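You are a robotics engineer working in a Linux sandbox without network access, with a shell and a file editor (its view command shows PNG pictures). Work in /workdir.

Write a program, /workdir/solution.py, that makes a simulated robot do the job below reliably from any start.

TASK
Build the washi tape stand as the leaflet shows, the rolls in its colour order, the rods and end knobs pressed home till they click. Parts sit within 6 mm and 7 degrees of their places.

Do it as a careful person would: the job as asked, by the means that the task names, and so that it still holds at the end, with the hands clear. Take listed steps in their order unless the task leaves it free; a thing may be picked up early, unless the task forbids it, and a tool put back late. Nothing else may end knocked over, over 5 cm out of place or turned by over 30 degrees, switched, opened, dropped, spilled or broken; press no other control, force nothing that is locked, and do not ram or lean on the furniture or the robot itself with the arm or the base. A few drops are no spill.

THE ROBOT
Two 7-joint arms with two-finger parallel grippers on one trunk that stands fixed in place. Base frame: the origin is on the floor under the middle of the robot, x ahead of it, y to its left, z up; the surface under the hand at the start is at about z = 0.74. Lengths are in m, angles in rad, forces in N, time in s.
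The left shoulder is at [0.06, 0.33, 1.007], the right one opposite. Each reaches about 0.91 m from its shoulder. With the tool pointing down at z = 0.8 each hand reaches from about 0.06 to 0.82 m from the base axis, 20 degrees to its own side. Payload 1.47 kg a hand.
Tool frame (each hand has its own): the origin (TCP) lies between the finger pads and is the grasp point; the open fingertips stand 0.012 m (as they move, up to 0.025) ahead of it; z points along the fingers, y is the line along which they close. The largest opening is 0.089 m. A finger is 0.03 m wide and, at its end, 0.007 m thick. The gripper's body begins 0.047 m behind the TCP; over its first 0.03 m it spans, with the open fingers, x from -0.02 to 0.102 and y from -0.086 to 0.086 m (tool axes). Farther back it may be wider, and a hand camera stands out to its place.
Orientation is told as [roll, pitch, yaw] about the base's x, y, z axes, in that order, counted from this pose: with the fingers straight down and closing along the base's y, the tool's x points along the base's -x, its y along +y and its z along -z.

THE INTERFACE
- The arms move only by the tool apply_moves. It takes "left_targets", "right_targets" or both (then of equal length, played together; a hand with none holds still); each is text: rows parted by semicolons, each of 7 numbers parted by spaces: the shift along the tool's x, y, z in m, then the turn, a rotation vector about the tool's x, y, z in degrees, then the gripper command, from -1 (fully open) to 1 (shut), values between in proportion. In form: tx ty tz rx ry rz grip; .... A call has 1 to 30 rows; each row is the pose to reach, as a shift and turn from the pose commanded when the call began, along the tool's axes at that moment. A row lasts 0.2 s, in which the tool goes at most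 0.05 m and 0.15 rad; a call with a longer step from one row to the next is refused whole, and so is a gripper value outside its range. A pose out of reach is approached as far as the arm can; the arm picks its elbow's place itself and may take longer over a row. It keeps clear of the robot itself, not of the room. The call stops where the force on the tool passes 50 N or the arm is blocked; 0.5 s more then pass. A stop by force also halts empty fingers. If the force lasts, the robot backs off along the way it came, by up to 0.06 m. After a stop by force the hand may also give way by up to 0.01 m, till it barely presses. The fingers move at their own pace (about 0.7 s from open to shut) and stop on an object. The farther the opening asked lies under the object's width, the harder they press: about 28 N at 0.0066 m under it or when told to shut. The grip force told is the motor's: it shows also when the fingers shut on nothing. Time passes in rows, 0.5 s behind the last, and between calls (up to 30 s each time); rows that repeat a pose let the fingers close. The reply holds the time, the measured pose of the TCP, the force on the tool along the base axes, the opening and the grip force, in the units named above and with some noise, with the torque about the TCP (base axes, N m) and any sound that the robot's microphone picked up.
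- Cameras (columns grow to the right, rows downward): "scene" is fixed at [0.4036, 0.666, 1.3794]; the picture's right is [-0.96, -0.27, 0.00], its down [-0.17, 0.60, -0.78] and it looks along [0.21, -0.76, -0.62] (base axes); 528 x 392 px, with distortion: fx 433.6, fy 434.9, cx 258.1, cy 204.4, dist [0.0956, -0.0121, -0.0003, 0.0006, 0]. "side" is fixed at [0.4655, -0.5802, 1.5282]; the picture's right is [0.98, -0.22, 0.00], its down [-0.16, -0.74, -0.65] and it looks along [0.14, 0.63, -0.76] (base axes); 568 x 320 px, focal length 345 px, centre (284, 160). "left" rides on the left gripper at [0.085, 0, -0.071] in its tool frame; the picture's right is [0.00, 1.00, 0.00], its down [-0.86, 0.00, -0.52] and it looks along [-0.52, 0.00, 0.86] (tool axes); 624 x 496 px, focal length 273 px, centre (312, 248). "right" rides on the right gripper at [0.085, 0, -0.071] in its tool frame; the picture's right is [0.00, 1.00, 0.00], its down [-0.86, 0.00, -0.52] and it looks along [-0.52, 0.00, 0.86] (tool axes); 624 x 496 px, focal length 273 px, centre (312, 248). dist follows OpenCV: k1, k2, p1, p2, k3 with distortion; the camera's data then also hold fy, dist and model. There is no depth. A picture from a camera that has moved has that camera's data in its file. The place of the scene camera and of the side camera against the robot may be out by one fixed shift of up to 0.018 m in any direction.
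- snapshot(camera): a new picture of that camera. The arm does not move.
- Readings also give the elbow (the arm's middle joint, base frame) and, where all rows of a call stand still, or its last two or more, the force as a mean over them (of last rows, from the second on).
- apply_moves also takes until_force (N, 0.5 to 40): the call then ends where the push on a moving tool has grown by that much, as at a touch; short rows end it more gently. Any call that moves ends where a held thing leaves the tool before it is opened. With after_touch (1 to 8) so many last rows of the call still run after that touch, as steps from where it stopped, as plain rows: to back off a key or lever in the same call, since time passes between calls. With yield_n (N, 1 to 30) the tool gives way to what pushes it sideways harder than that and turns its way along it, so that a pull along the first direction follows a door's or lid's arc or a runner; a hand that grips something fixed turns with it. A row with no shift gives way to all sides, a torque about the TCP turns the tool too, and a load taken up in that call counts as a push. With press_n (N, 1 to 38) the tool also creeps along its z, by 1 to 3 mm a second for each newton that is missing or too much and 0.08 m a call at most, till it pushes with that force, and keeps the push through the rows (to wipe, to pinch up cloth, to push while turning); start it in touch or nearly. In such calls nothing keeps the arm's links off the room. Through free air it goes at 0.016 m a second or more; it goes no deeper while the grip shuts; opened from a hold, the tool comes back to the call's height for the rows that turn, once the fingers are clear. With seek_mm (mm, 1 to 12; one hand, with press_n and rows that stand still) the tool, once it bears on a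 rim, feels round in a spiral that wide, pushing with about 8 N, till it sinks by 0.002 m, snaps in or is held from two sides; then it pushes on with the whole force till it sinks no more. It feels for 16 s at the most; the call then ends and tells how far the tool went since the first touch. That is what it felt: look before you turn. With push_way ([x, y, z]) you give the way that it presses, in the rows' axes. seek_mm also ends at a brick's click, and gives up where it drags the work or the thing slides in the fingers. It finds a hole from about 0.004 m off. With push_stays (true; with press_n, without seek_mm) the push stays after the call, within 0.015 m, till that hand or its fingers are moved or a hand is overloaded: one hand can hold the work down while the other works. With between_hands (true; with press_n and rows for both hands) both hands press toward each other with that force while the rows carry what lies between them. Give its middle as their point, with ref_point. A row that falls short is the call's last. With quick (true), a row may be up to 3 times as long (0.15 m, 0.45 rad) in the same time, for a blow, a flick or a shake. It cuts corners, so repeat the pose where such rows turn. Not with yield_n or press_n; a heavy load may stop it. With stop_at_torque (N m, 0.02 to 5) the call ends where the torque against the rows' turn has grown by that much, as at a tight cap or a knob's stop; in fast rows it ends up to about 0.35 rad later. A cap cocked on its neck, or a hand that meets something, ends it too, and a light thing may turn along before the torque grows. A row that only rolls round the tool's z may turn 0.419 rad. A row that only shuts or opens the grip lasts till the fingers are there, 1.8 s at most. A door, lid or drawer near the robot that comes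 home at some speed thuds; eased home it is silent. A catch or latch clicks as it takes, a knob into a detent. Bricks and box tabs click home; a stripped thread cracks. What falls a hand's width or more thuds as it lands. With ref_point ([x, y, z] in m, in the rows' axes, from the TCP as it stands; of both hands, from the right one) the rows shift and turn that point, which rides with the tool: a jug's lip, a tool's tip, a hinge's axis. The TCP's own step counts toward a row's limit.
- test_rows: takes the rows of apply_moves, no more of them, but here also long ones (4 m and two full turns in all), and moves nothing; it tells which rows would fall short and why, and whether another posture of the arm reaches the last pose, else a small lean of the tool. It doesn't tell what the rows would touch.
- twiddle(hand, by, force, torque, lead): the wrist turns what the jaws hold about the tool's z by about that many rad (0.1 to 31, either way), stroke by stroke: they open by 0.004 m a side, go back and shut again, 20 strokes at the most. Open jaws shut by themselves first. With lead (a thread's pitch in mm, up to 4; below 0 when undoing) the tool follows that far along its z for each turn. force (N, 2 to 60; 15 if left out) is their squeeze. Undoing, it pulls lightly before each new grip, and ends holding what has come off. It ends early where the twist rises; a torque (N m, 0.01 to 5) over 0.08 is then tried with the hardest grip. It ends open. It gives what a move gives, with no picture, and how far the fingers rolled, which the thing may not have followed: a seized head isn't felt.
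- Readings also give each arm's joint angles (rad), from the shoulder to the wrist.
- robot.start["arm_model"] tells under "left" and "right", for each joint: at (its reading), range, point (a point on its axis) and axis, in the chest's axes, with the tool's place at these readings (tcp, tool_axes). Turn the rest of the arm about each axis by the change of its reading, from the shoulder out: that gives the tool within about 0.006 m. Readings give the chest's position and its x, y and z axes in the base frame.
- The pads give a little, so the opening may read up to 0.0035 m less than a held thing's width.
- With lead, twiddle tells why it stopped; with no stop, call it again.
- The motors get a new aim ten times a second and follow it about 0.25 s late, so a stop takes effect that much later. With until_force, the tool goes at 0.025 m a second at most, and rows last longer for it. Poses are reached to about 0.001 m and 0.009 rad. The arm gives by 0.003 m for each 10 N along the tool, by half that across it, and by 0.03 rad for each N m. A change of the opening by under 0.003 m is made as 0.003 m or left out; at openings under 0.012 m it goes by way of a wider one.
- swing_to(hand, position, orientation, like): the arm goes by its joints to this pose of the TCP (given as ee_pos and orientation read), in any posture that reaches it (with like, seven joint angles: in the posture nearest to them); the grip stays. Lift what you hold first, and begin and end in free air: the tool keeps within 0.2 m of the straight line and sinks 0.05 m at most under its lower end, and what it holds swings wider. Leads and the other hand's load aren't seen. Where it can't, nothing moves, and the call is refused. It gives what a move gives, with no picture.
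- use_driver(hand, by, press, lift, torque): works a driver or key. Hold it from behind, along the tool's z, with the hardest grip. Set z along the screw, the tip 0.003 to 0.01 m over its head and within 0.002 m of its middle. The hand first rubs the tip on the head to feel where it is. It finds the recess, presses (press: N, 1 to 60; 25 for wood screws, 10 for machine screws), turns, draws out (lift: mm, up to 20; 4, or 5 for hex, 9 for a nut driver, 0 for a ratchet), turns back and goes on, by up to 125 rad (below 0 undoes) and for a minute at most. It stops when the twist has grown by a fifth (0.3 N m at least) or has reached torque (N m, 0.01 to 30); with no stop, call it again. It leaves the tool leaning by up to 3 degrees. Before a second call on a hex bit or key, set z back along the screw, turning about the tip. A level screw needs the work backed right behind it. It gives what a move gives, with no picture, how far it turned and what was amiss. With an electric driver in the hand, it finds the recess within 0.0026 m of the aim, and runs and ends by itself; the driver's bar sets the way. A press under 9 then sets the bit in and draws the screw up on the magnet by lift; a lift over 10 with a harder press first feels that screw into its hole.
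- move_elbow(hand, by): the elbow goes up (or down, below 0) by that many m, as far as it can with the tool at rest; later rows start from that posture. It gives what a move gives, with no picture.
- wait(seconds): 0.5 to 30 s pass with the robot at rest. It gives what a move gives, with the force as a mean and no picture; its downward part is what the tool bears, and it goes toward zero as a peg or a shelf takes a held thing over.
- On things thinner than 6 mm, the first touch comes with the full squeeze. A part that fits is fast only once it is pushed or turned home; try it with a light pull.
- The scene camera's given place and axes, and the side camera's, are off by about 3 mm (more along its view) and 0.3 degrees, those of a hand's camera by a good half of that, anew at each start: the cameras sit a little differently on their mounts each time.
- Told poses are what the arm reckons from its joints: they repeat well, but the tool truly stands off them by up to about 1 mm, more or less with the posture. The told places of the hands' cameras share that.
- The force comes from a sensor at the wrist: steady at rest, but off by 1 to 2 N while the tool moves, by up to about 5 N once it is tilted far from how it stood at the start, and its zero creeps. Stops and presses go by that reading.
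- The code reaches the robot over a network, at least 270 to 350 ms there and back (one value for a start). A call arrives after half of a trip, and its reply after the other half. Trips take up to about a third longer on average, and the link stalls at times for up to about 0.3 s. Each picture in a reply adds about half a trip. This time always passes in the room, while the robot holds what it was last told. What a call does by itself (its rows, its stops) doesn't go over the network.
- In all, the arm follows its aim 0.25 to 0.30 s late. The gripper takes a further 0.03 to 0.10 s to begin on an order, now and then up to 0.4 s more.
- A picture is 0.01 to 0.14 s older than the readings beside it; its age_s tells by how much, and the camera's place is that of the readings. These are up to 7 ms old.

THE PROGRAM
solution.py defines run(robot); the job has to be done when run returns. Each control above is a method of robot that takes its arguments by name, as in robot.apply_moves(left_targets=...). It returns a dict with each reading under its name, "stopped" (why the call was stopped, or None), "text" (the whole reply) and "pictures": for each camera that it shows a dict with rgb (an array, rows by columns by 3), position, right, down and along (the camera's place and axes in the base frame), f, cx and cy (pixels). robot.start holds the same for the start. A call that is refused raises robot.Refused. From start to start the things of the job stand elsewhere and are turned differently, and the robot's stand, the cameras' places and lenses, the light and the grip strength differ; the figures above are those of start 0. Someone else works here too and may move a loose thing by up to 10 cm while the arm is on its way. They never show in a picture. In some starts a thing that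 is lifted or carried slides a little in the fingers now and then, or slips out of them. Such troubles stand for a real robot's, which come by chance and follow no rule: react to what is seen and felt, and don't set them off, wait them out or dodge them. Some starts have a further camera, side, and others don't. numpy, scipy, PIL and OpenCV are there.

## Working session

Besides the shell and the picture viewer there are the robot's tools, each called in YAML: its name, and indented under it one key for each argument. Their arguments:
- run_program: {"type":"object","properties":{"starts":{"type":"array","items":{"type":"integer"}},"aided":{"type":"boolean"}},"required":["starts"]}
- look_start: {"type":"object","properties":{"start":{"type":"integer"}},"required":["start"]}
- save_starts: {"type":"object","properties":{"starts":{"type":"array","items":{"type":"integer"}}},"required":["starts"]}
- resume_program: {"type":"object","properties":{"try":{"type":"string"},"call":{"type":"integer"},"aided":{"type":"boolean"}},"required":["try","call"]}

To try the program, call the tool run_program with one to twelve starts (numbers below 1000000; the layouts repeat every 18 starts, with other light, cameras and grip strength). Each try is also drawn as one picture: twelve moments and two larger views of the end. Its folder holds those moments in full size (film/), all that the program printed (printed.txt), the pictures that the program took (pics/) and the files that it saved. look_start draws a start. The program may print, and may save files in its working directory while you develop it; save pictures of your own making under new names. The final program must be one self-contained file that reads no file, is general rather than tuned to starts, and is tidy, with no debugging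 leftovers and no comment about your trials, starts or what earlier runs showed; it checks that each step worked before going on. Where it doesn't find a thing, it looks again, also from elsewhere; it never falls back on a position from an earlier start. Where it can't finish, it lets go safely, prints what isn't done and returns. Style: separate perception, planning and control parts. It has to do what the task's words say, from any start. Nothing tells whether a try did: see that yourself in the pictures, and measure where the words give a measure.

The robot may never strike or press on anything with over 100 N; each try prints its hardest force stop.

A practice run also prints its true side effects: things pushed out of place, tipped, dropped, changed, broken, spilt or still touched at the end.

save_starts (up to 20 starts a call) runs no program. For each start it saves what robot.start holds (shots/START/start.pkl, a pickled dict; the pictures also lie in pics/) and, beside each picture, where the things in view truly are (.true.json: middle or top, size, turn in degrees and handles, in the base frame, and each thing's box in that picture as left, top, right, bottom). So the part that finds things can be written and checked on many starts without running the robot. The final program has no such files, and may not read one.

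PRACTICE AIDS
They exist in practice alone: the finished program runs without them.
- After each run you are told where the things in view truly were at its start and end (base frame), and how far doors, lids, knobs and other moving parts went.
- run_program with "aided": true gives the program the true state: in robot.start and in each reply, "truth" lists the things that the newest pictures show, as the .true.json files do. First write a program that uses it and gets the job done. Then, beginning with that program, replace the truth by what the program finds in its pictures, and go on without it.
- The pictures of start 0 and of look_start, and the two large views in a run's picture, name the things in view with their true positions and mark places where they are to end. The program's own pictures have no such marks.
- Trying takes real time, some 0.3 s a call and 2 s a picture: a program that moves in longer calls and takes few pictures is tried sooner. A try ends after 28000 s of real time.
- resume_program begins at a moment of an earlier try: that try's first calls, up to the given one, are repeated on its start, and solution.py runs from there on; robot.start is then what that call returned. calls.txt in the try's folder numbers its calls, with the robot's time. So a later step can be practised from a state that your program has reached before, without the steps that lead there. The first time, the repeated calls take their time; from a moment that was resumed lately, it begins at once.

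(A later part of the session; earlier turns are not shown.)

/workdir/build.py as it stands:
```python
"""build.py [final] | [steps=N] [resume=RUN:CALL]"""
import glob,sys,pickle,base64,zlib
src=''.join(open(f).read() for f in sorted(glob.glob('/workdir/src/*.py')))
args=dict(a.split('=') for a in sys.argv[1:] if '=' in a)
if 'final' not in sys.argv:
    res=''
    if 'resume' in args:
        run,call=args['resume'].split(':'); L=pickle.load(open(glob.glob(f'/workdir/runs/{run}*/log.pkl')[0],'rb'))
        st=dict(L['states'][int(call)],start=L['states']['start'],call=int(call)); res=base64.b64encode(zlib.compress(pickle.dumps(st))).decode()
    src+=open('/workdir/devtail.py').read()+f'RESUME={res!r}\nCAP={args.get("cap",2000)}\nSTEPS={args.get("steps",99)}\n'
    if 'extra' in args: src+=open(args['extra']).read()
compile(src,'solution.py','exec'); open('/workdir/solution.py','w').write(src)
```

View /workdir/v/a.png

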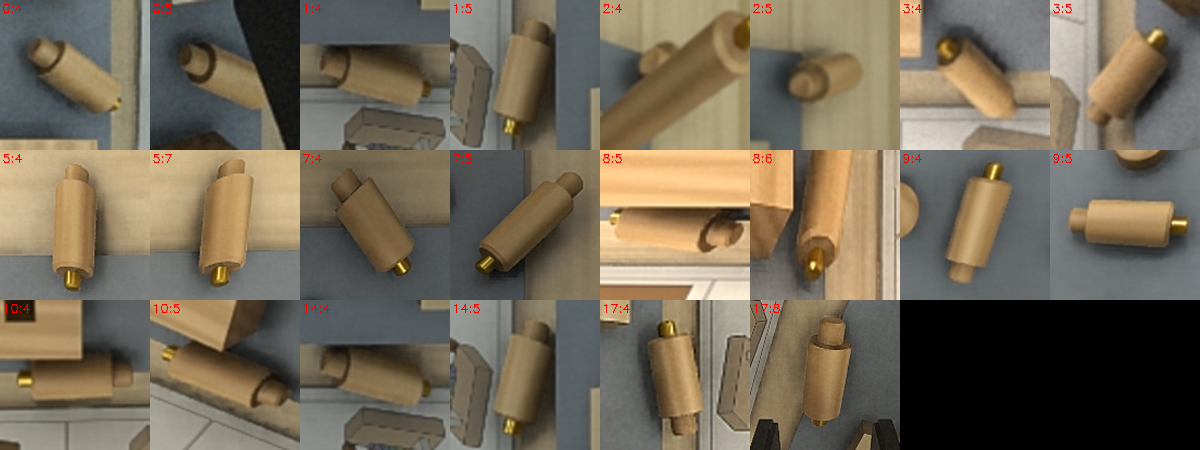

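```bash
cd /workdir && export OMP_NUM_THREADS=1 && sed -i "s#runs/{run}\*/log.pkl#runs/{run}/log.pkl#" lib.py build.py && for s in 3 10 13; do grep -B7 "does not show" runs/024_start$s/log.txt | cut -c1-140 | grep "shot\|->\|feed"; done; for s in 2 17; do grep -B6 -A0 "does not show" runs/024_start$s/log.txt | cut -c1-140 | grep "shot\|->" | head -8; done;  sed -n '/MOUNT upright/,/does not show/p' runs/024_start13/log.txt | grep -v "find [rogybptf]" | cut -c1-150 | sed 's/ q\[.*dq/ dq/;s/ cpu.*//;s/ apply//' | head -60
```

```text
  -> feed gone 23.7 of 29.0 aside [-0.7 -0.0 -2.3] calls 8
   shot 30 right
  -> measure_stand stand d[0.4 1.7 -0.2] t[0.0 -0.0 0.2] s0.71 n392 cpu0.1
  -> shows_mounted yellow False cpu0.1
  -> feed gone 17.2 of 29.0 aside [0.0 0.0 0.0] calls 6
   shot 34 right
  -> measure_stand stand d[0.4 1.6 0.4] t[0.0 -0.0 0.4] s0.59 n413 cpu0.1
  -> shows_mounted orange False cpu0.1
  -> feed gone 28.3 of 29.0 aside [-0.0 0.0 -0.0] calls 6
   shot 12 right
  -> measure_stand stand d[0.1 -0.6 0.1] t[0.0 -0.0 -0.1] s0.93 n478 cpu0.1
  -> shows_mounted upright False cpu0.1
   shot 61 right
  -> load second knob tries 1 best 0.88 d[0.1 0.0 0.0] t[-0.0 -0.4 -0.0]
  -> measure_stand stand d[-0.2 2.0 -1.0] t[0.0 0.0 -0.2] s0.71 n182 cpu0.1
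  -> measure_seat second knob long rod d[0.2 -0.0 -0.2] t[-0.0 -0.0 -0.0] s0.17 n22 cpu0.1
   shot 62 right
  -> load second knob tries 1 best 0.91 d[0.1 -0.0 -0.1] t[0.0 -0.3 0.0]
  -> measure_stand stand d[-0.0 0.1 -1.0] t[0.0 -0.0 0.1] s0.69 n189 cpu0.1
  -> measure_seat second knob long rod d[0.3 -0.0 -0.2] t[-0.0 0.0 -0.0] s0.17 n25 cpu0.1
   shot 52 right
  -> load second knob tries 1 best 0.90 d[0.2 0.0 -1.0] t[-0.0 -0.6 0.0]
  -> measure_stand stand d[-1.7 1.4 -1.0] t[-0.0 0.0 0.1] s0.73 n190 cpu0.1
  -> measure_seat second knob long rod d[0.2 -0.1 -0.3] t[-0.0 -0.0 -0.0] s0.22 n22 cpu0.1
   shot 53 right
  -> load second knob tries 1 best 0.90 d[0.1 -0.0 -0.1] t[0.0 -0.1 0.0]
  -> measure_stand stand d[-0.1 -0.1 -1.2] t[-0.0 0.0 -0.1] s0.70 n194 cpu0.1
  -> measure_seat second knob long rod d[0.1 -0.1 -0.4] t[-0.0 0.0 -0.0] s0.29 n23 cpu0.1
== MOUNT upright after call 27
make_room
fetch upright
take right upright
   28 54s R[400.2 -0.7 936.9] e[-0.3 0.3 -0.1] o63.9 F[0.2 -0.1 0.2]   
   29 58s swing R[416.0 84.5 898.8] e[-0.3 0.3 -0.1] o63.9 F[0.2 -0.1 0.4] dq0.00  
   30 62s swing R[401.3 168.0 843.9] e[-0.7 0.0 -0.4] o63.9 F[0.2 0.1 0.4] dq0.00  
   shot 8 right
  -> find upright True [0.95] [405.4 111.6 757.0] moved[-0.3 0.6 -0.0]
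   33 68s R[403.6 153.1 788.4] e[0.0 0.0 0.0] o63.9 F[-0.2 -0.5 1.7]  stopped in row 14 (right hand): TOUCH 
   34 70s R[400.3 168.8 843.6] e[-1.5 0.2 -0.7] o63.9 F[0.3 0.0 0.1]   
!!  Setback('the fingers met something on their way down')
== MOUNT upright after call 34
make_room
fetch upright
take right upright
   35 72s R[400.5 168.8 843.7] e[-1.3 0.2 -0.6] o63.9 F[0.0 0.2 0.3]   
   36 74s swing R[401.1 168.9 845.0] e[-0.7 0.3 0.7] o63.9 F[0.1 0.1 0.3] dq0.01  
   shot 9 right
  -> find upright True [0.94] [361.5 144.4 757.0] moved[-43.9 32.8 -0.0]
  -> take right upright False cost 6.1 open 64
take right upright
   39 78s R[401.3 168.6 844.8] e[-0.5 0.0 0.5] o63.9 F[0.1 0.2 0.6]   
   40 80s swing R[352.5 184.4 838.8] e[0.6 0.2 0.1] o63.9 F[0.7 -0.3 0.5] dq0.00  
   shot 10 right
  -> find upright True [0.97] [361.7 144.4 757.0] moved[0.2 -0.0 -0.0]
   43 87s R[360.3 149.7 777.6] e[-0.0 -0.5 -0.4] o63.9 F[0.5 0.0 0.3]   
   44 89s R[360.3 150.0 778.1] e[-0.0 -0.2 0.1] o50.1 F[0.1 0.0 0.5]   
   45 91s R[360.1 150.1 838.5] e[-0.2 -0.1 0.5] o50.1 F[0.0 0.3 -0.4]   
  -> take right upright True cost 4.5 open 64
   46 95s swing R[288.0 228.6 957.3] e[0.1 -0.5 -0.3] o50.1 F[-0.1 0.2 -0.5] dq0.04  
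   47 97s swing R[500.6 126.1 893.0] e[0.2 -0.6 -0.3] o50.1 F[0.5 0.0 -0.6] dq0.05  
enter upright
   shot 11 right
  -> load upright tries 1 best 0.86 d[-0.3 -0.0 0.4] t[-0.1 -0.0 0.1]
  -> measure_stand stand d[-0.2 1.1 0.1] t[0.0 -0.0 0.1] s0.98 n281
  -> measure_seat upright base d[-0.0 0.0 0.1] t[0.0 -0.1 -0.0] s0.98 n282
   50 100s R[500.2 127.0 867.9] e[0.2 -0.3 0.5] o50.1 F[0.0 0.3 -0.6]   
   51 101s R[499.9 127.4 861.0] e[-0.1 0.1 -0.4] o50.1 F[-0.2 0.4 -0.7]   
   52 102s R[500.1 127.1 855.5] e[0.1 -0.2 0.1] o50.1 F[0.1 -0.3 -0.7]   
   53 103s R[500.0 127.2 849.3] e[0.0 -0.1 -0.1] o50.1 F[0.0 -0.2 -0.4]   
   54 104s R[500.1 127.1 843.8] e[0.1 -0.2 0.4] o50.1 F[0.1 -0.1 -0.5]   
   55 106s R[500.3 127.1 839.6] e[0.3 -0.2 1.6] o50.1 F[-0.8 -0.4 1.8]   
   56 107s R[500.3 127.0 839.6] e[0.3 -0.3 0.0] o50.1 F[0.0 0.4 1.0]   
  -> feed gone 28.3 of 29.0 aside [-0.0 0.0 -0.0] calls 6
release right
   57 108s R[500.2 127.0 839.5] e[0.2 -0.3 -0.1] o62.4 F[0.0 0.1 0.1]   
   58 110s R[499.5 66.2 874.6] e[-0.4 -0.5 0.0] o62.4 F[-0.2 0.0 0.0]   
   shot 12 right
  -> measure_stand stand d[0.1 -0.6 0.1] t[0.0 -0.0 -0.1] s0.93 n478
  -> shows_mounted upright False
!!  Setback('it does not show on the stand')
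== MOUNT upright after call 60
make_room
fetch upright
search upright
sweep
   61 115s swing R[527.2 -250.9 1005.7] e[-0.6 -0.2 -0.1] o62.4 F[0.0 0.0 0.1] dq0.11  
   62 117s swing R[299.8 -560.4 1080.2] e[-0.2 -0.4 0.2] o62.4 F[0.0 0.4 0.4] dq0.01  
   63 120s swing L[399.5 178.5 938.6] e[0.4 -1.4 -0.1] o88.8 F[0.2 0.0 0.6] dq0.02  
```

```bash
cd /workdir && wc -l src/* && cat src/a_geom.py src/b_parts.py src/c_hand.py
```

```text
  189 src/a_geom.py
   91 src/b_parts.py
   58 src/c_hand.py
   59 src/d_kin.py
  130 src/e_fit.py
  273 src/f_find.py
  193 src/g_scene.py
  484 src/h_plan.py
  310 src/i_control.py
  187 src/j_job.py
 1974 total
"""Builds the washi tape stand: the upright, two rods, nine rolls in colour order and two end knobs.

The file has four parts: models (geometry, the parts, the robot), perception, planning and control.
The job itself, which strings them together, comes last.
"""
import warnings
from copy import copy
from dataclasses import dataclass, replace
from functools import lru_cache
from itertools import product

import cv2
import numpy as np
from scipy.sparse.csgraph import dijkstra
from scipy.spatial import ConvexHull
from scipy.spatial.transform import Rotation

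# ======================================================================================
# Models: geometry
# ======================================================================================

MM = 0.001
DEG = np.pi / 180
EX, EY, EZ = np.eye(3)
TOOL_DOWN = np.diag([-1.0, 1.0, -1.0])
HANDS = ("left", "right")


def other(hand):
    return HANDS[1 - HANDS.index(hand)]


def norm(v):
    return np.linalg.norm(v, axis=-1)


def unit(v):
    v = np.asarray(v, float)
    return v / np.maximum(norm(v), 1e-12)[..., None]


def rot(vector):
    return Rotation.from_rotvec(vector).as_matrix()


def rotvec(matrix):
    return Rotation.from_matrix(matrix).as_rotvec()


def pose(position=(0, 0, 0), axes=np.eye(3)):
    T = np.eye(4)
    T[:3, :3], T[:3, 3] = axes, position
    return T


def inverse(T):
    return pose(-T[:3, :3].T @ T[:3, 3], T[:3, :3].T)


def apply(T, points):
    return np.asarray(points, float) @ T[:3, :3].T + T[:3, 3]


def shifted(T, shift):
    return pose(T[:3, 3] + shift, T[:3, :3])


def spin(angle):
    """The pose that is only a turn about z."""
    return pose(axes=rot(angle * EZ))


def axes_from(z, x):
    """Right-handed axes with the given z and an x as near as possible to the given one."""
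    z = unit(z)
    x = unit(np.asarray(x, float) - z * (z @ x))
    return np.column_stack([x, np.cross(z, x), z])


def heading(angle):
    return np.array([np.cos(angle), np.sin(angle), 0.0])


def angle_between(a, b):
    return np.arctan2(norm(np.cross(a, b)), np.dot(a, b))


def turn_between(a, b):
    """The smallest rotation that takes direction a to direction b."""
    return rot(unit(np.cross(a, b)) * angle_between(a, b))


def blend(A, B, share):
    return pose(A[:3, 3] + share * (B[:3, 3] - A[:3, 3]),
                A[:3, :3] @ rot(share * rotvec(A[:3, :3].T @ B[:3, :3])))


def gap(A, B):
    """Distance and angle between two poses."""
    return norm(A[:3, 3] - B[:3, 3]), norm(rotvec(A[:3, :3].T @ B[:3, :3]))


def circle(radius, z=0.0, count=40):
    angles = np.arange(count) * 2 * np.pi / count
    return np.column_stack([radius * np.cos(angles), radius * np.sin(angles), np.full(count, z)])


def grid(xs, ys, zs):
    return np.stack(np.meshgrid(xs, ys, zs, indexing="ij"), -1).reshape(-1, 3).astype(float)


def rectangle(xs, ys, z):
    return grid(xs, ys, [z])[[0, 1, 3, 2]]


def loop(points):
    """The segments (n x 2 x 3) of a closed line."""
    return np.stack([points, np.roll(points, -1, 0)], 1)


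def struts(lower, upper):
    return np.stack([lower, upper], 1)


class Solid:
    """A convex body. A smooth one shows its outline wherever the line of sight grazes it."""

    def __init__(self, corners, smooth=False):
        hull = ConvexHull(corners)
        self.corners, self.smooth = hull.points[hull.vertices], smooth
        planes = np.unique(hull.equations.round(7), axis=0)
        self.normals, self.offsets = planes[:, :3], planes[:, 3]
        self.centre = (self.corners.max(0) + self.corners.min(0)) / 2
        self.radius = norm(self.corners - self.centre).max()

    def distance(self, points):
        """How far the points lie outside; a little too small off corners, negative inside."""
        return (points @ self.normals.T + self.offsets).max(-1)

    def hides(self, eye, points, grow):
        slope = (points - eye) @ self.normals.T
        crossing = (grow - self.normals @ eye - self.offsets) / np.where(slope == 0, 1e-12, slope)
        return np.where(slope < 0, crossing, 0).max(1) < np.where(slope >= 0, crossing, 1).min(1)


def block(xs, ys, zs):
    return Solid(grid(xs, ys, zs) * MM)


def turned(*profile, count=40):
    """A body of revolution about z from (radius, z) pairs in mm."""
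    return Solid(np.vstack([circle(r, z, count) for r, z in profile]) * MM, smooth=True)


class Shape:
    """Solids, the creases and colour borders on them (mm), and points that show their colour (mm)."""

    def __init__(self, solids, lines=(), skin=(), margin=0.0):
        self.solids, self.skin, self.margin = solids, np.reshape(skin, (-1, 3)) * MM, margin * MM
        pieces = [np.zeros((0, 2, 3))]
        for a, b in (segment for line in lines for segment in line):
            stops = np.linspace(a, b, int(norm(b - a) / 20) + 2) * MM
            pieces.append(struts(stops[:-1], stops[1:]))
        self.lines = np.vstack(pieces)
        self.corners = np.vstack([solid.corners for solid in solids])
        self.centre = (self.corners.max(0) + self.corners.min(0)) / 2
        self.radius = norm(self.corners - self.centre).max()


@dataclass(eq=False)
class Thing:
    name: str
    shape: Shape
    pose: np.ndarray

    @property
    def centre(self):
        return apply(self.pose, self.shape.centre)

    def at(self, T):
        return Thing(self.name, self.shape, T)


def joined(things):
    """One shape made of several things."""
    return Shape([Solid(apply(thing.pose, solid.corners), solid.smooth) for thing in things for solid in thing.shape.solids],
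                 [apply(thing.pose, thing.shape.lines) / MM for thing in things])


# ======================================================================================
# Models: the kit (sizes in mm)
# ======================================================================================

TABLE_Z = 0.74
BOARD_Z = TABLE_Z + 9 * MM
BOARD_HALF = np.array([0.15, 0.33])
LONG_ORDER = ("red", "orange", "yellow", "green", "blue", "purple")
SHORT_ORDER = ("pink", "teal", "black")
ROD_LENGTH = {"long rod": 92.5, "short rod": 47.5}
HOLE_HEIGHT = {"long rod": 60.0, "short rod": 125.0}
ROD_RADIUS, TENON, PIN = 12.0, 12.0, 8.0
ROLL_RADIUS, BORE, ROLL_WIDTH = 22.0, 12.6, 15.0
KNOB_RADIUS, KNOB_HEIGHT, UPRIGHT_WIDTH = 16.8, 16.0, 50.0
SLOT_PLACE, SLOT_DEPTH, BASE_HEIGHT = 48.0, 24.0, 31.0
HOLDER_HEIGHT, POCKETS = 15.5, (-30.0, 30.0)
KNOBS = ("first knob", "second knob")


def rolls_before(name):
    """The rolls that go on to the same rod ahead of this one."""
    return next((order[:order.index(name)] for order in (LONG_ORDER, SHORT_ORDER) if name in order), ())


def box_lines(xs, ys, zs):
    lower, upper = rectangle(xs, ys, zs[0]), rectangle(xs, ys, zs[1])
    return [loop(lower), loop(upper), struts(lower, upper)]


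def roll_shape():
    """Origin in the middle, z along the axis."""
    faces = (-ROLL_WIDTH / 2, ROLL_WIDTH / 2)
    return Shape([turned(*[(ROLL_RADIUS, z) for z in faces])],
                 [loop(circle(r, z)) for r in (ROLL_RADIUS, 14.4, BORE) for z in faces],
                 [circle(18, z, 24) for z in faces])


def rod_shape(length):
    """Origin at the shoulder, z from the tenon to the brass pin."""
    end = length + PIN
    solids = [turned((ROD_RADIUS, 0), (ROD_RADIUS, length - 2.5), (ROD_RADIUS - 2.5, length)),
              turned((5.8, -TENON), (6.8, 1 - TENON), (6.8, 2)),
              turned((4.9, length - 2), (4.9, end - 1), (3.9, end))]
    lines = [circle(ROD_RADIUS, 0), circle(ROD_RADIUS, length - 2.5), circle(4.9, length)]
    return Shape(solids, map(loop, lines), [circle(ROD_RADIUS, z, 10) for z in np.linspace(5, length - 7, 6)])


def knob_shape():
    """Origin in the middle of the face with the hole, z toward the dome."""
    profile = [(KNOB_RADIUS - 1, 0), (KNOB_RADIUS, 1), (KNOB_RADIUS, 13.5), (14.9, 15.75), (11, KNOB_HEIGHT)]
    return Shape([turned(*profile)], skin=[circle(r, z, 12) for r, z in ((4, KNOB_HEIGHT), (11, KNOB_HEIGHT), (KNOB_RADIUS, 6))])


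def upright_shape():
    """Origin in the middle of the tapered foot, z up its length; the holes open toward -y."""
    arc = np.linspace(0, np.pi / 2, 7)
    side = np.vstack([(23.2, 0), (25, 3), np.column_stack([13 + 12 * np.cos(arc), 142.8 + 12 * np.sin(arc)])])
    x, z = np.vstack([side, side[::-1] * (-1, 1)]).T
    faces = [np.column_stack([x, y * np.where(z > 0, 8, 6.2), z]) for y in (-1, 1)]
    rings = [circle(r)[:, [0, 2, 1]] + (0, -8, level) for r in (7.1, 9.2) for level in HOLE_HEIGHT.values()]
    return Shape([Solid(np.vstack(faces) * MM, smooth=True)], map(loop, faces + rings),
                 grid((-17, 17), (-8, 8), np.linspace(12, 138, 10)))


def base_shape():
    """Origin in the middle of the underside; the slot lies toward +y."""
    sizes = (-50, 50), (-80, 80), (0, BASE_HEIGHT)
    slot = rectangle((-25.3, 25.3), (SLOT_PLACE - 8.25, SLOT_PLACE + 8.25), BASE_HEIGHT)
    return Shape([block(*sizes)], box_lines(*sizes) + [loop(slot)],
                 grid(np.linspace(-40, 40, 5), (-70, -45, -20, 5, 28, 69), [BASE_HEIGHT]))


def holder_shape():
    """The block on the board in which a rod may stand."""
    sizes = (-20, 20), (-55, 55), (0, HOLDER_HEIGHT)
    return Shape([block(*sizes)], box_lines(*sizes), grid((-14, 14), np.linspace(-45, 45, 7), [HOLDER_HEIGHT]))


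def leaflet_shape():
    """The leaning sheet and its prop; origin under the middle of its lower edge."""
    sheet = np.array([(0, -210, 1), (0, 210, 1), (138, 210, 264), (138, -210, 264)], float)
    return Shape([Solid(np.vstack([sheet, grid((2, 193), (-210, 210), [0])]) * MM)], [loop(sheet)], margin=2)


ROLL, KNOB, UPRIGHT, BASE = roll_shape(), knob_shape(), upright_shape(), base_shape()
RODS = {name: rod_shape(length) for name, length in ROD_LENGTH.items()}
BOARD = Shape([block((-150, 150), (-330, 330), (-9, 0))], [loop(rectangle((-150, 150), (-330, 330), 0))])
TABLE = Shape([block((-600, 1500), (-1200, 1200), (-50, 0))])
CLUTTER = Shape([block((-250, 600), (side * 465, side * 1000), (-9, 110)) for side in (-1, 1)])


# ======================================================================================
# Models: the robot (sizes in mm)
# ======================================================================================

WIDEST = 0.0888


def fingertip_z(opening):
    """How far ahead of the TCP the fingers end: they swing forward as they close."""
    return (np.sqrt(55 ** 2 - (opening / MM / 2 - 8.94) ** 2) - 30.04) * MM


def finger_outline():
    """The straight edges of the open fingers that stand free against the room in the hand's own camera."""
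    inner, lines = WIDEST / MM / 2, []
    for s in (-1, 1):
        lines += [[(-14.4, s * inner, -20), (-14.4, s * inner, 6)],
                  [(-9, s * inner, 10.95), (10, s * inner, 10.95)],
                  [(15, s * (inner + 2.8), 10.75), (15, s * (inner + 6.2), 10.75)],
                  [(15, s * (inner + 7.5), 9), (15, s * (inner + 7.5), -3)],
                  [(15, s * (inner + 8.4), -9), (15, s * (inner + 8.4), -25)]]
    return Shape([block((-20, 26), (-52, 52), (-100, -60))], [np.array(lines)])


def slab(xs, *outline):
    """The convex body with the given (y, z) outline, between two values of x."""
    return Solid(np.array([(x, y, z) for x in xs for y, z in outline], float) * MM)


def palm_solids():
    camera = [(x, y, z) for x, z in ((72, -74), (99, -59), (113, -81), (86, -96)) for y in (-14, 14)]
    stalk = [(x, y, z) for x, z in ((30, -112), (74, -78), (86, -94), (36, -128)) for y in (-12, 12)]
    body = np.vstack([grid((-20, 26), (-52, 52), [-47]), grid((-37, 37), (-52, 52), (-110, -150))])
    return [Solid(body * MM), block((-57, -30), (-18, 18), (-114, -78)), Solid(np.array(stalk) * MM),
            Solid(np.array(camera) * MM), turned((50, -150), (55, -160), (45, -185), (42, -292), count=10)]


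PALM = palm_solids()


def hand_shape(opening, whole=True):
    """The gripper in the tool frame; without `whole`, only what its own camera can see of it."""
    return hand_at(int(round(max(opening, 0) / MM)), whole)


@lru_cache(maxsize=None)
def hand_at(opening, whole):
    inner, tip, solids = opening / 2, fingertip_z(opening * MM) / MM, []
    for s in (-1, 1):
        pad = [(0, 0), (7.5, 0), (9, -20), (10, -38), (0, -38)]
        shank = [(2, -36), (18, -34), (34, -56), (30, -68), (8, -52)]
        knuckle = [(20, -56), (47, -66), (44, -86)]
        for xs, outline in (((-15, 15), pad), ((-15, 15), shank), ((-8, 8), knuckle)):
            corners = [(s * (inner + y), tip + z) for y, z in outline]
            solids.append(slab(xs, *corners, *[(s * 40, -110), (s * 56, -110)] * (outline is knuckle)))
    return Shape(solids + (PALM if whole else PALM[:1]))
```

```bash
cd /workdir && cat src/d_kin.py src/e_fit.py
```

```text
class Arm:
    """Forward and inverse kinematics of one arm, for many postures at once."""

    def __init__(self, start, hand):
        model = start["arm_model"][hand]
        chest = pose(start["chest position"], np.array(start["chest axes"]).T)
        self.rest = np.array(model["at"])
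        self.low, self.high = np.array(model["range"]).T
        self.points = apply(chest, model["point"])
        self.axes = unit(np.array(model["axis"]) @ chest[:3, :3].T)
        axes = np.array(model["tool_axes"])
        self.tool = chest @ pose(model["tcp"], axes_from(axes[2], axes[0]))
        self.cross = np.array([np.cross(np.eye(3), a) for a in self.axes])

    def forward(self, q):
        """Tool poses, joint points and joint axes for the postures q (n x 7)."""
        q = np.atleast_2d(q)
        R, t = np.tile(np.eye(3), (len(q), 1, 1)), np.zeros((len(q), 3))
        points, axes = np.empty((2, len(q), 7, 3))
        for j, K in enumerate(self.cross):
            points[:, j], axes[:, j] = R @ self.points[j] + t, R @ self.axes[j]
            angle = (q[:, j] - self.rest[j])[:, None, None]
            R = R @ (np.eye(3) + np.sin(angle) * K + (1 - np.cos(angle)) * (K @ K))
            t = points[:, j] - R @ self.points[j]
        T = np.tile(np.eye(4), (len(q), 1, 1))
        T[:, :3, :3], T[:, :3, 3] = R @ self.tool[:3, :3], R @ self.tool[:3, 3] + t
        return T, points, axes

    @staticmethod
    def jacobian(T, points, axes):
        linear = np.cross(axes, T[:, None, :3, 3] - points)
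        return np.concatenate([linear, 0.25 * axes], 2).transpose(0, 2, 1)

    def solve(self, targets, seeds, rounds=40, margin=0.08):
        """Postures near the seeds that reach the targets, and which of them do."""
        q = np.array(np.atleast_2d(seeds), float)
        targets = np.broadcast_to(targets, (len(q), 4, 4))
        for step in range(rounds + 1):
            T, points, axes = self.forward(q)
            turn = Rotation.from_matrix(targets[:, :3, :3] @ T[:, :3, :3].transpose(0, 2, 1)).as_rotvec()
            error = np.concatenate([targets[:, :3, 3] - T[:, :3, 3], 0.25 * turn], 1)
            size = np.linalg.norm(error, axis=1)
            if step == rounds or size.max() < 2e-5:
                return q, size < 3e-4
            J = self.jacobian(T, points, axes)
            damping = (1e-5 + 0.03 * size ** 2)[:, None, None] * np.eye(6)
            dq = (J.transpose(0, 2, 1) @ np.linalg.solve(J @ J.transpose(0, 2, 1) + damping, error[..., None]))[..., 0]
            q += dq / np.maximum(1, np.abs(dq).max(1, keepdims=True) / 0.5)
            q[:, ::2] = (q[:, ::2] + np.pi) % (2 * np.pi) - np.pi
            q = np.clip(q, self.low + margin, self.high - margin)

    def agility(self, q):
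        """The smallest singular value of the Jacobian: near zero, the arm cannot move freely."""
        return np.linalg.svd(self.jacobian(*self.forward(q)), compute_uv=False)[:, -1]

    def room(self, q):
        """How far the tightest joint is from its end."""
        return np.minimum(q - self.low, self.high - q).min(-1)

# ======================================================================================
# Perception: fitting shapes to the edges in pictures
# ======================================================================================

class View:
    """One picture of a hand camera, with the camera's pose and the things that may block its sight."""

    def __init__(self, picture, T, screens=()):
        self.rgb = cv2.GaussianBlur(np.asarray(picture["rgb"], np.float32), (0, 0), 0.6)
        self.f, self.middle = picture["f"], np.array([picture["cx"], picture["cy"]])
        self.size = np.array(self.rgb.shape[1::-1])
        self.pose, self.screens = T, list(screens)

    def project(self, points):
        """Pixel places and depths of points in the base frame."""
        local = (points - self.pose[:3, 3]) @ self.pose[:3, :3]
        return self.middle + self.f * local[..., :2] / np.maximum(local[..., 2:], 5 * MM), local[..., 2]

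    def sample(self, pixels, image=None):
        flat = (pixels.reshape(-1, pixels.shape[-2], 2) - 0.5).astype(np.float32)
        values = cv2.remap(self.rgb if image is None else image, flat, None, cv2.INTER_LINEAR,
                           borderMode=cv2.BORDER_REPLICATE)
        return values.reshape(pixels.shape[:-1] + values.shape[2:])

    def sees(self, points, own=None, others=()):
        """Which points are in the picture and hidden neither by their own thing nor by others."""
        pixels, depth = self.project(points)
        seen = (depth > 15 * MM) & (pixels > 4).all(-1) & (pixels < self.size - 4).all(-1)
        eye = self.pose[:3, 3]
        blockers = [(thing, 1.0 * MM) for thing in [*self.screens, *others]] + [(own, -0.15 * MM)] * (own is not None)
        for thing, grow in blockers:
            back = inverse(thing.pose)
            local_eye, local = apply(back, eye), apply(back, points)
            rays = unit(local - local_eye)
            for solid in thing.shape.solids:
                near = seen & (norm(np.cross(rays, solid.centre - local_eye)) < solid.radius + 2 * MM)
                if near.any():
                    seen[near] = ~solid.hides(local_eye, local[near], grow)
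        return seen

    def outline(self, thing, others=(), spacing=2.5):
        """Evenly spread points (in the thing's frame) on its visible edges, with the edges' normals in the picture."""
        segments = [thing.shape.lines]
        for solid in thing.shape.solids:
            pixels, depth = self.project(apply(thing.pose, solid.corners))
            if solid.smooth and depth.min() > 10 * MM:
                segments.append(loop(solid.corners[cv2.convexHull(pixels.astype(np.float32), returnPoints=False)[:, 0]]))
        segments = np.vstack(segments)
        pixels, depth = self.project(apply(thing.pose, segments))
        keep = (depth.min(1) > 10 * MM) & (pixels.max(1) > 0).all(1) & (pixels.min(1) < self.size).all(1)
        segments, runs = segments[keep], pixels[keep, 1] - pixels[keep, 0]
        if not keep.any():
            return np.zeros((0, 3)), np.zeros((0, 2))
        lengths = norm(runs)
        ends = np.cumsum(lengths)
        stops = np.arange(spacing / 2, ends[-1], max(spacing, ends[-1] / 900))
        index = np.searchsorted(ends, stops)
        share = ((ends[index] - stops) / lengths[index])[:, None]
        points = share * segments[index, 0] + (1 - share) * segments[index, 1]
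        seen = self.sees(apply(thing.pose, points), thing, others)
        return points[seen], unit(runs[index][seen])[:, ::-1] * (1, -1)

    def edges_near(self, pixels, normals, reach):
        """For each pixel, the offset along its normal to the likeliest edge, and that edge's contrast (0 to 1)."""
        offsets = np.arange(-np.ceil(1.5 * reach) - 1.5, np.ceil(1.5 * reach) + 1.6, 0.5)
        lines = pixels[:, None] + offsets[:, None] * normals[:, None]
        along = (normals[:, ::-1] * (1, -1))[:, None]
        colours = sum(self.sample(lines + step * along) for step in (-1, 0, 1)) / 3
        change = norm(colours[:, 3:] - colours[:, :-3])
        before, here, after = change[:, :-2], change[:, 1:-1], change[:, 2:]
        places = offsets[1:-4] + 0.75 + 0.25 * (after - before) / np.maximum(2 * here - before - after, 1e-6)
        share = here / (colours[:, 4:-1].mean(2) + colours[:, 1:-4].mean(2) + 60)
        contrast = np.where((here >= before) & (here > after), np.clip((share - 0.012) / (share + 0.05), 0, 1), 0)
        best = (contrast * np.exp(-0.5 * np.minimum((places / reach) ** 2, 50))).argmax(1)
        rows = np.arange(len(pixels))
        return np.where(contrast[rows, best] > 0, places[rows, best], 0), contrast[rows, best]


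@dataclass
class Fit:
    pose: np.ndarray
    support: float
    count: int


def looseness(shift, turn):
    """How far a pose may be off: shifts in mm and turns in degrees, along and about three axes."""
    return np.concatenate([np.broadcast_to(shift, 3) * MM, np.broadcast_to(turn, 3) * DEG])


def fit_pose(thing, views, slack, axes=np.eye(3), others=(), reaches=(6, 4, 2.5, 1.5, 1, 1), pivot=None):
    """Moves the thing, within the slack (told in the given axes), till its edges lie on those in the views.

    The support is the share of the visible edge points that end on an edge in a picture.
    """
    pivot = thing.centre if pivot is None else pivot
    state, support, count = np.zeros(6), 0.0, 0

    def moved():
        turn = rot(axes @ state[3:])
        return pose(pivot + axes @ state[:3] - turn @ pivot, turn) @ thing.pose

    for reach in reaches:
        T, rows, misses, weights = moved(), [], [], []
        for view in views:
            points, normals = view.outline(thing.at(T), others)
            if len(points) == 0:
                continue
            points = apply(T, points)
            pixels, depth = view.project(points)
            offset, contrast = view.edges_near(pixels, normals, reach)
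            inward = -(normals * (pixels - view.middle)).sum(1) / view.f
            pull = (np.column_stack([normals, inward]) * (view.f / depth)[:, None]) @ view.pose[:3, :3].T
            lever = points - pivot - axes @ state[:3]
            rows.append(np.hstack([pull @ axes, np.cross(lever, pull) @ axes]) * slack)
            misses.append(offset)
            weights.append(contrast)
        if not rows:
            return Fit(thing.pose, 0.0, 0)
        J, miss, contrast = np.vstack(rows), np.concatenate(misses), np.concatenate(weights)
        step = np.zeros(6)
        for width in (1.0, 0.7, 0.5, 0.4):
            weight = 0.5 * contrast / (1 + ((miss - J @ step) / (width * reach)) ** 2) ** 2 / max(reach / 2, 1) ** 2
            step = np.linalg.solve(J.T @ (weight[:, None] * J) + np.eye(6), J.T @ (weight * miss) - state / slack)
        state = state + step * slack
        support = np.mean(np.minimum(contrast / 0.3, 1) * np.exp(-0.5 * ((miss - J @ step) / 0.7) ** 2))
        count = len(miss)
    return Fit(moved(), support, count)
```

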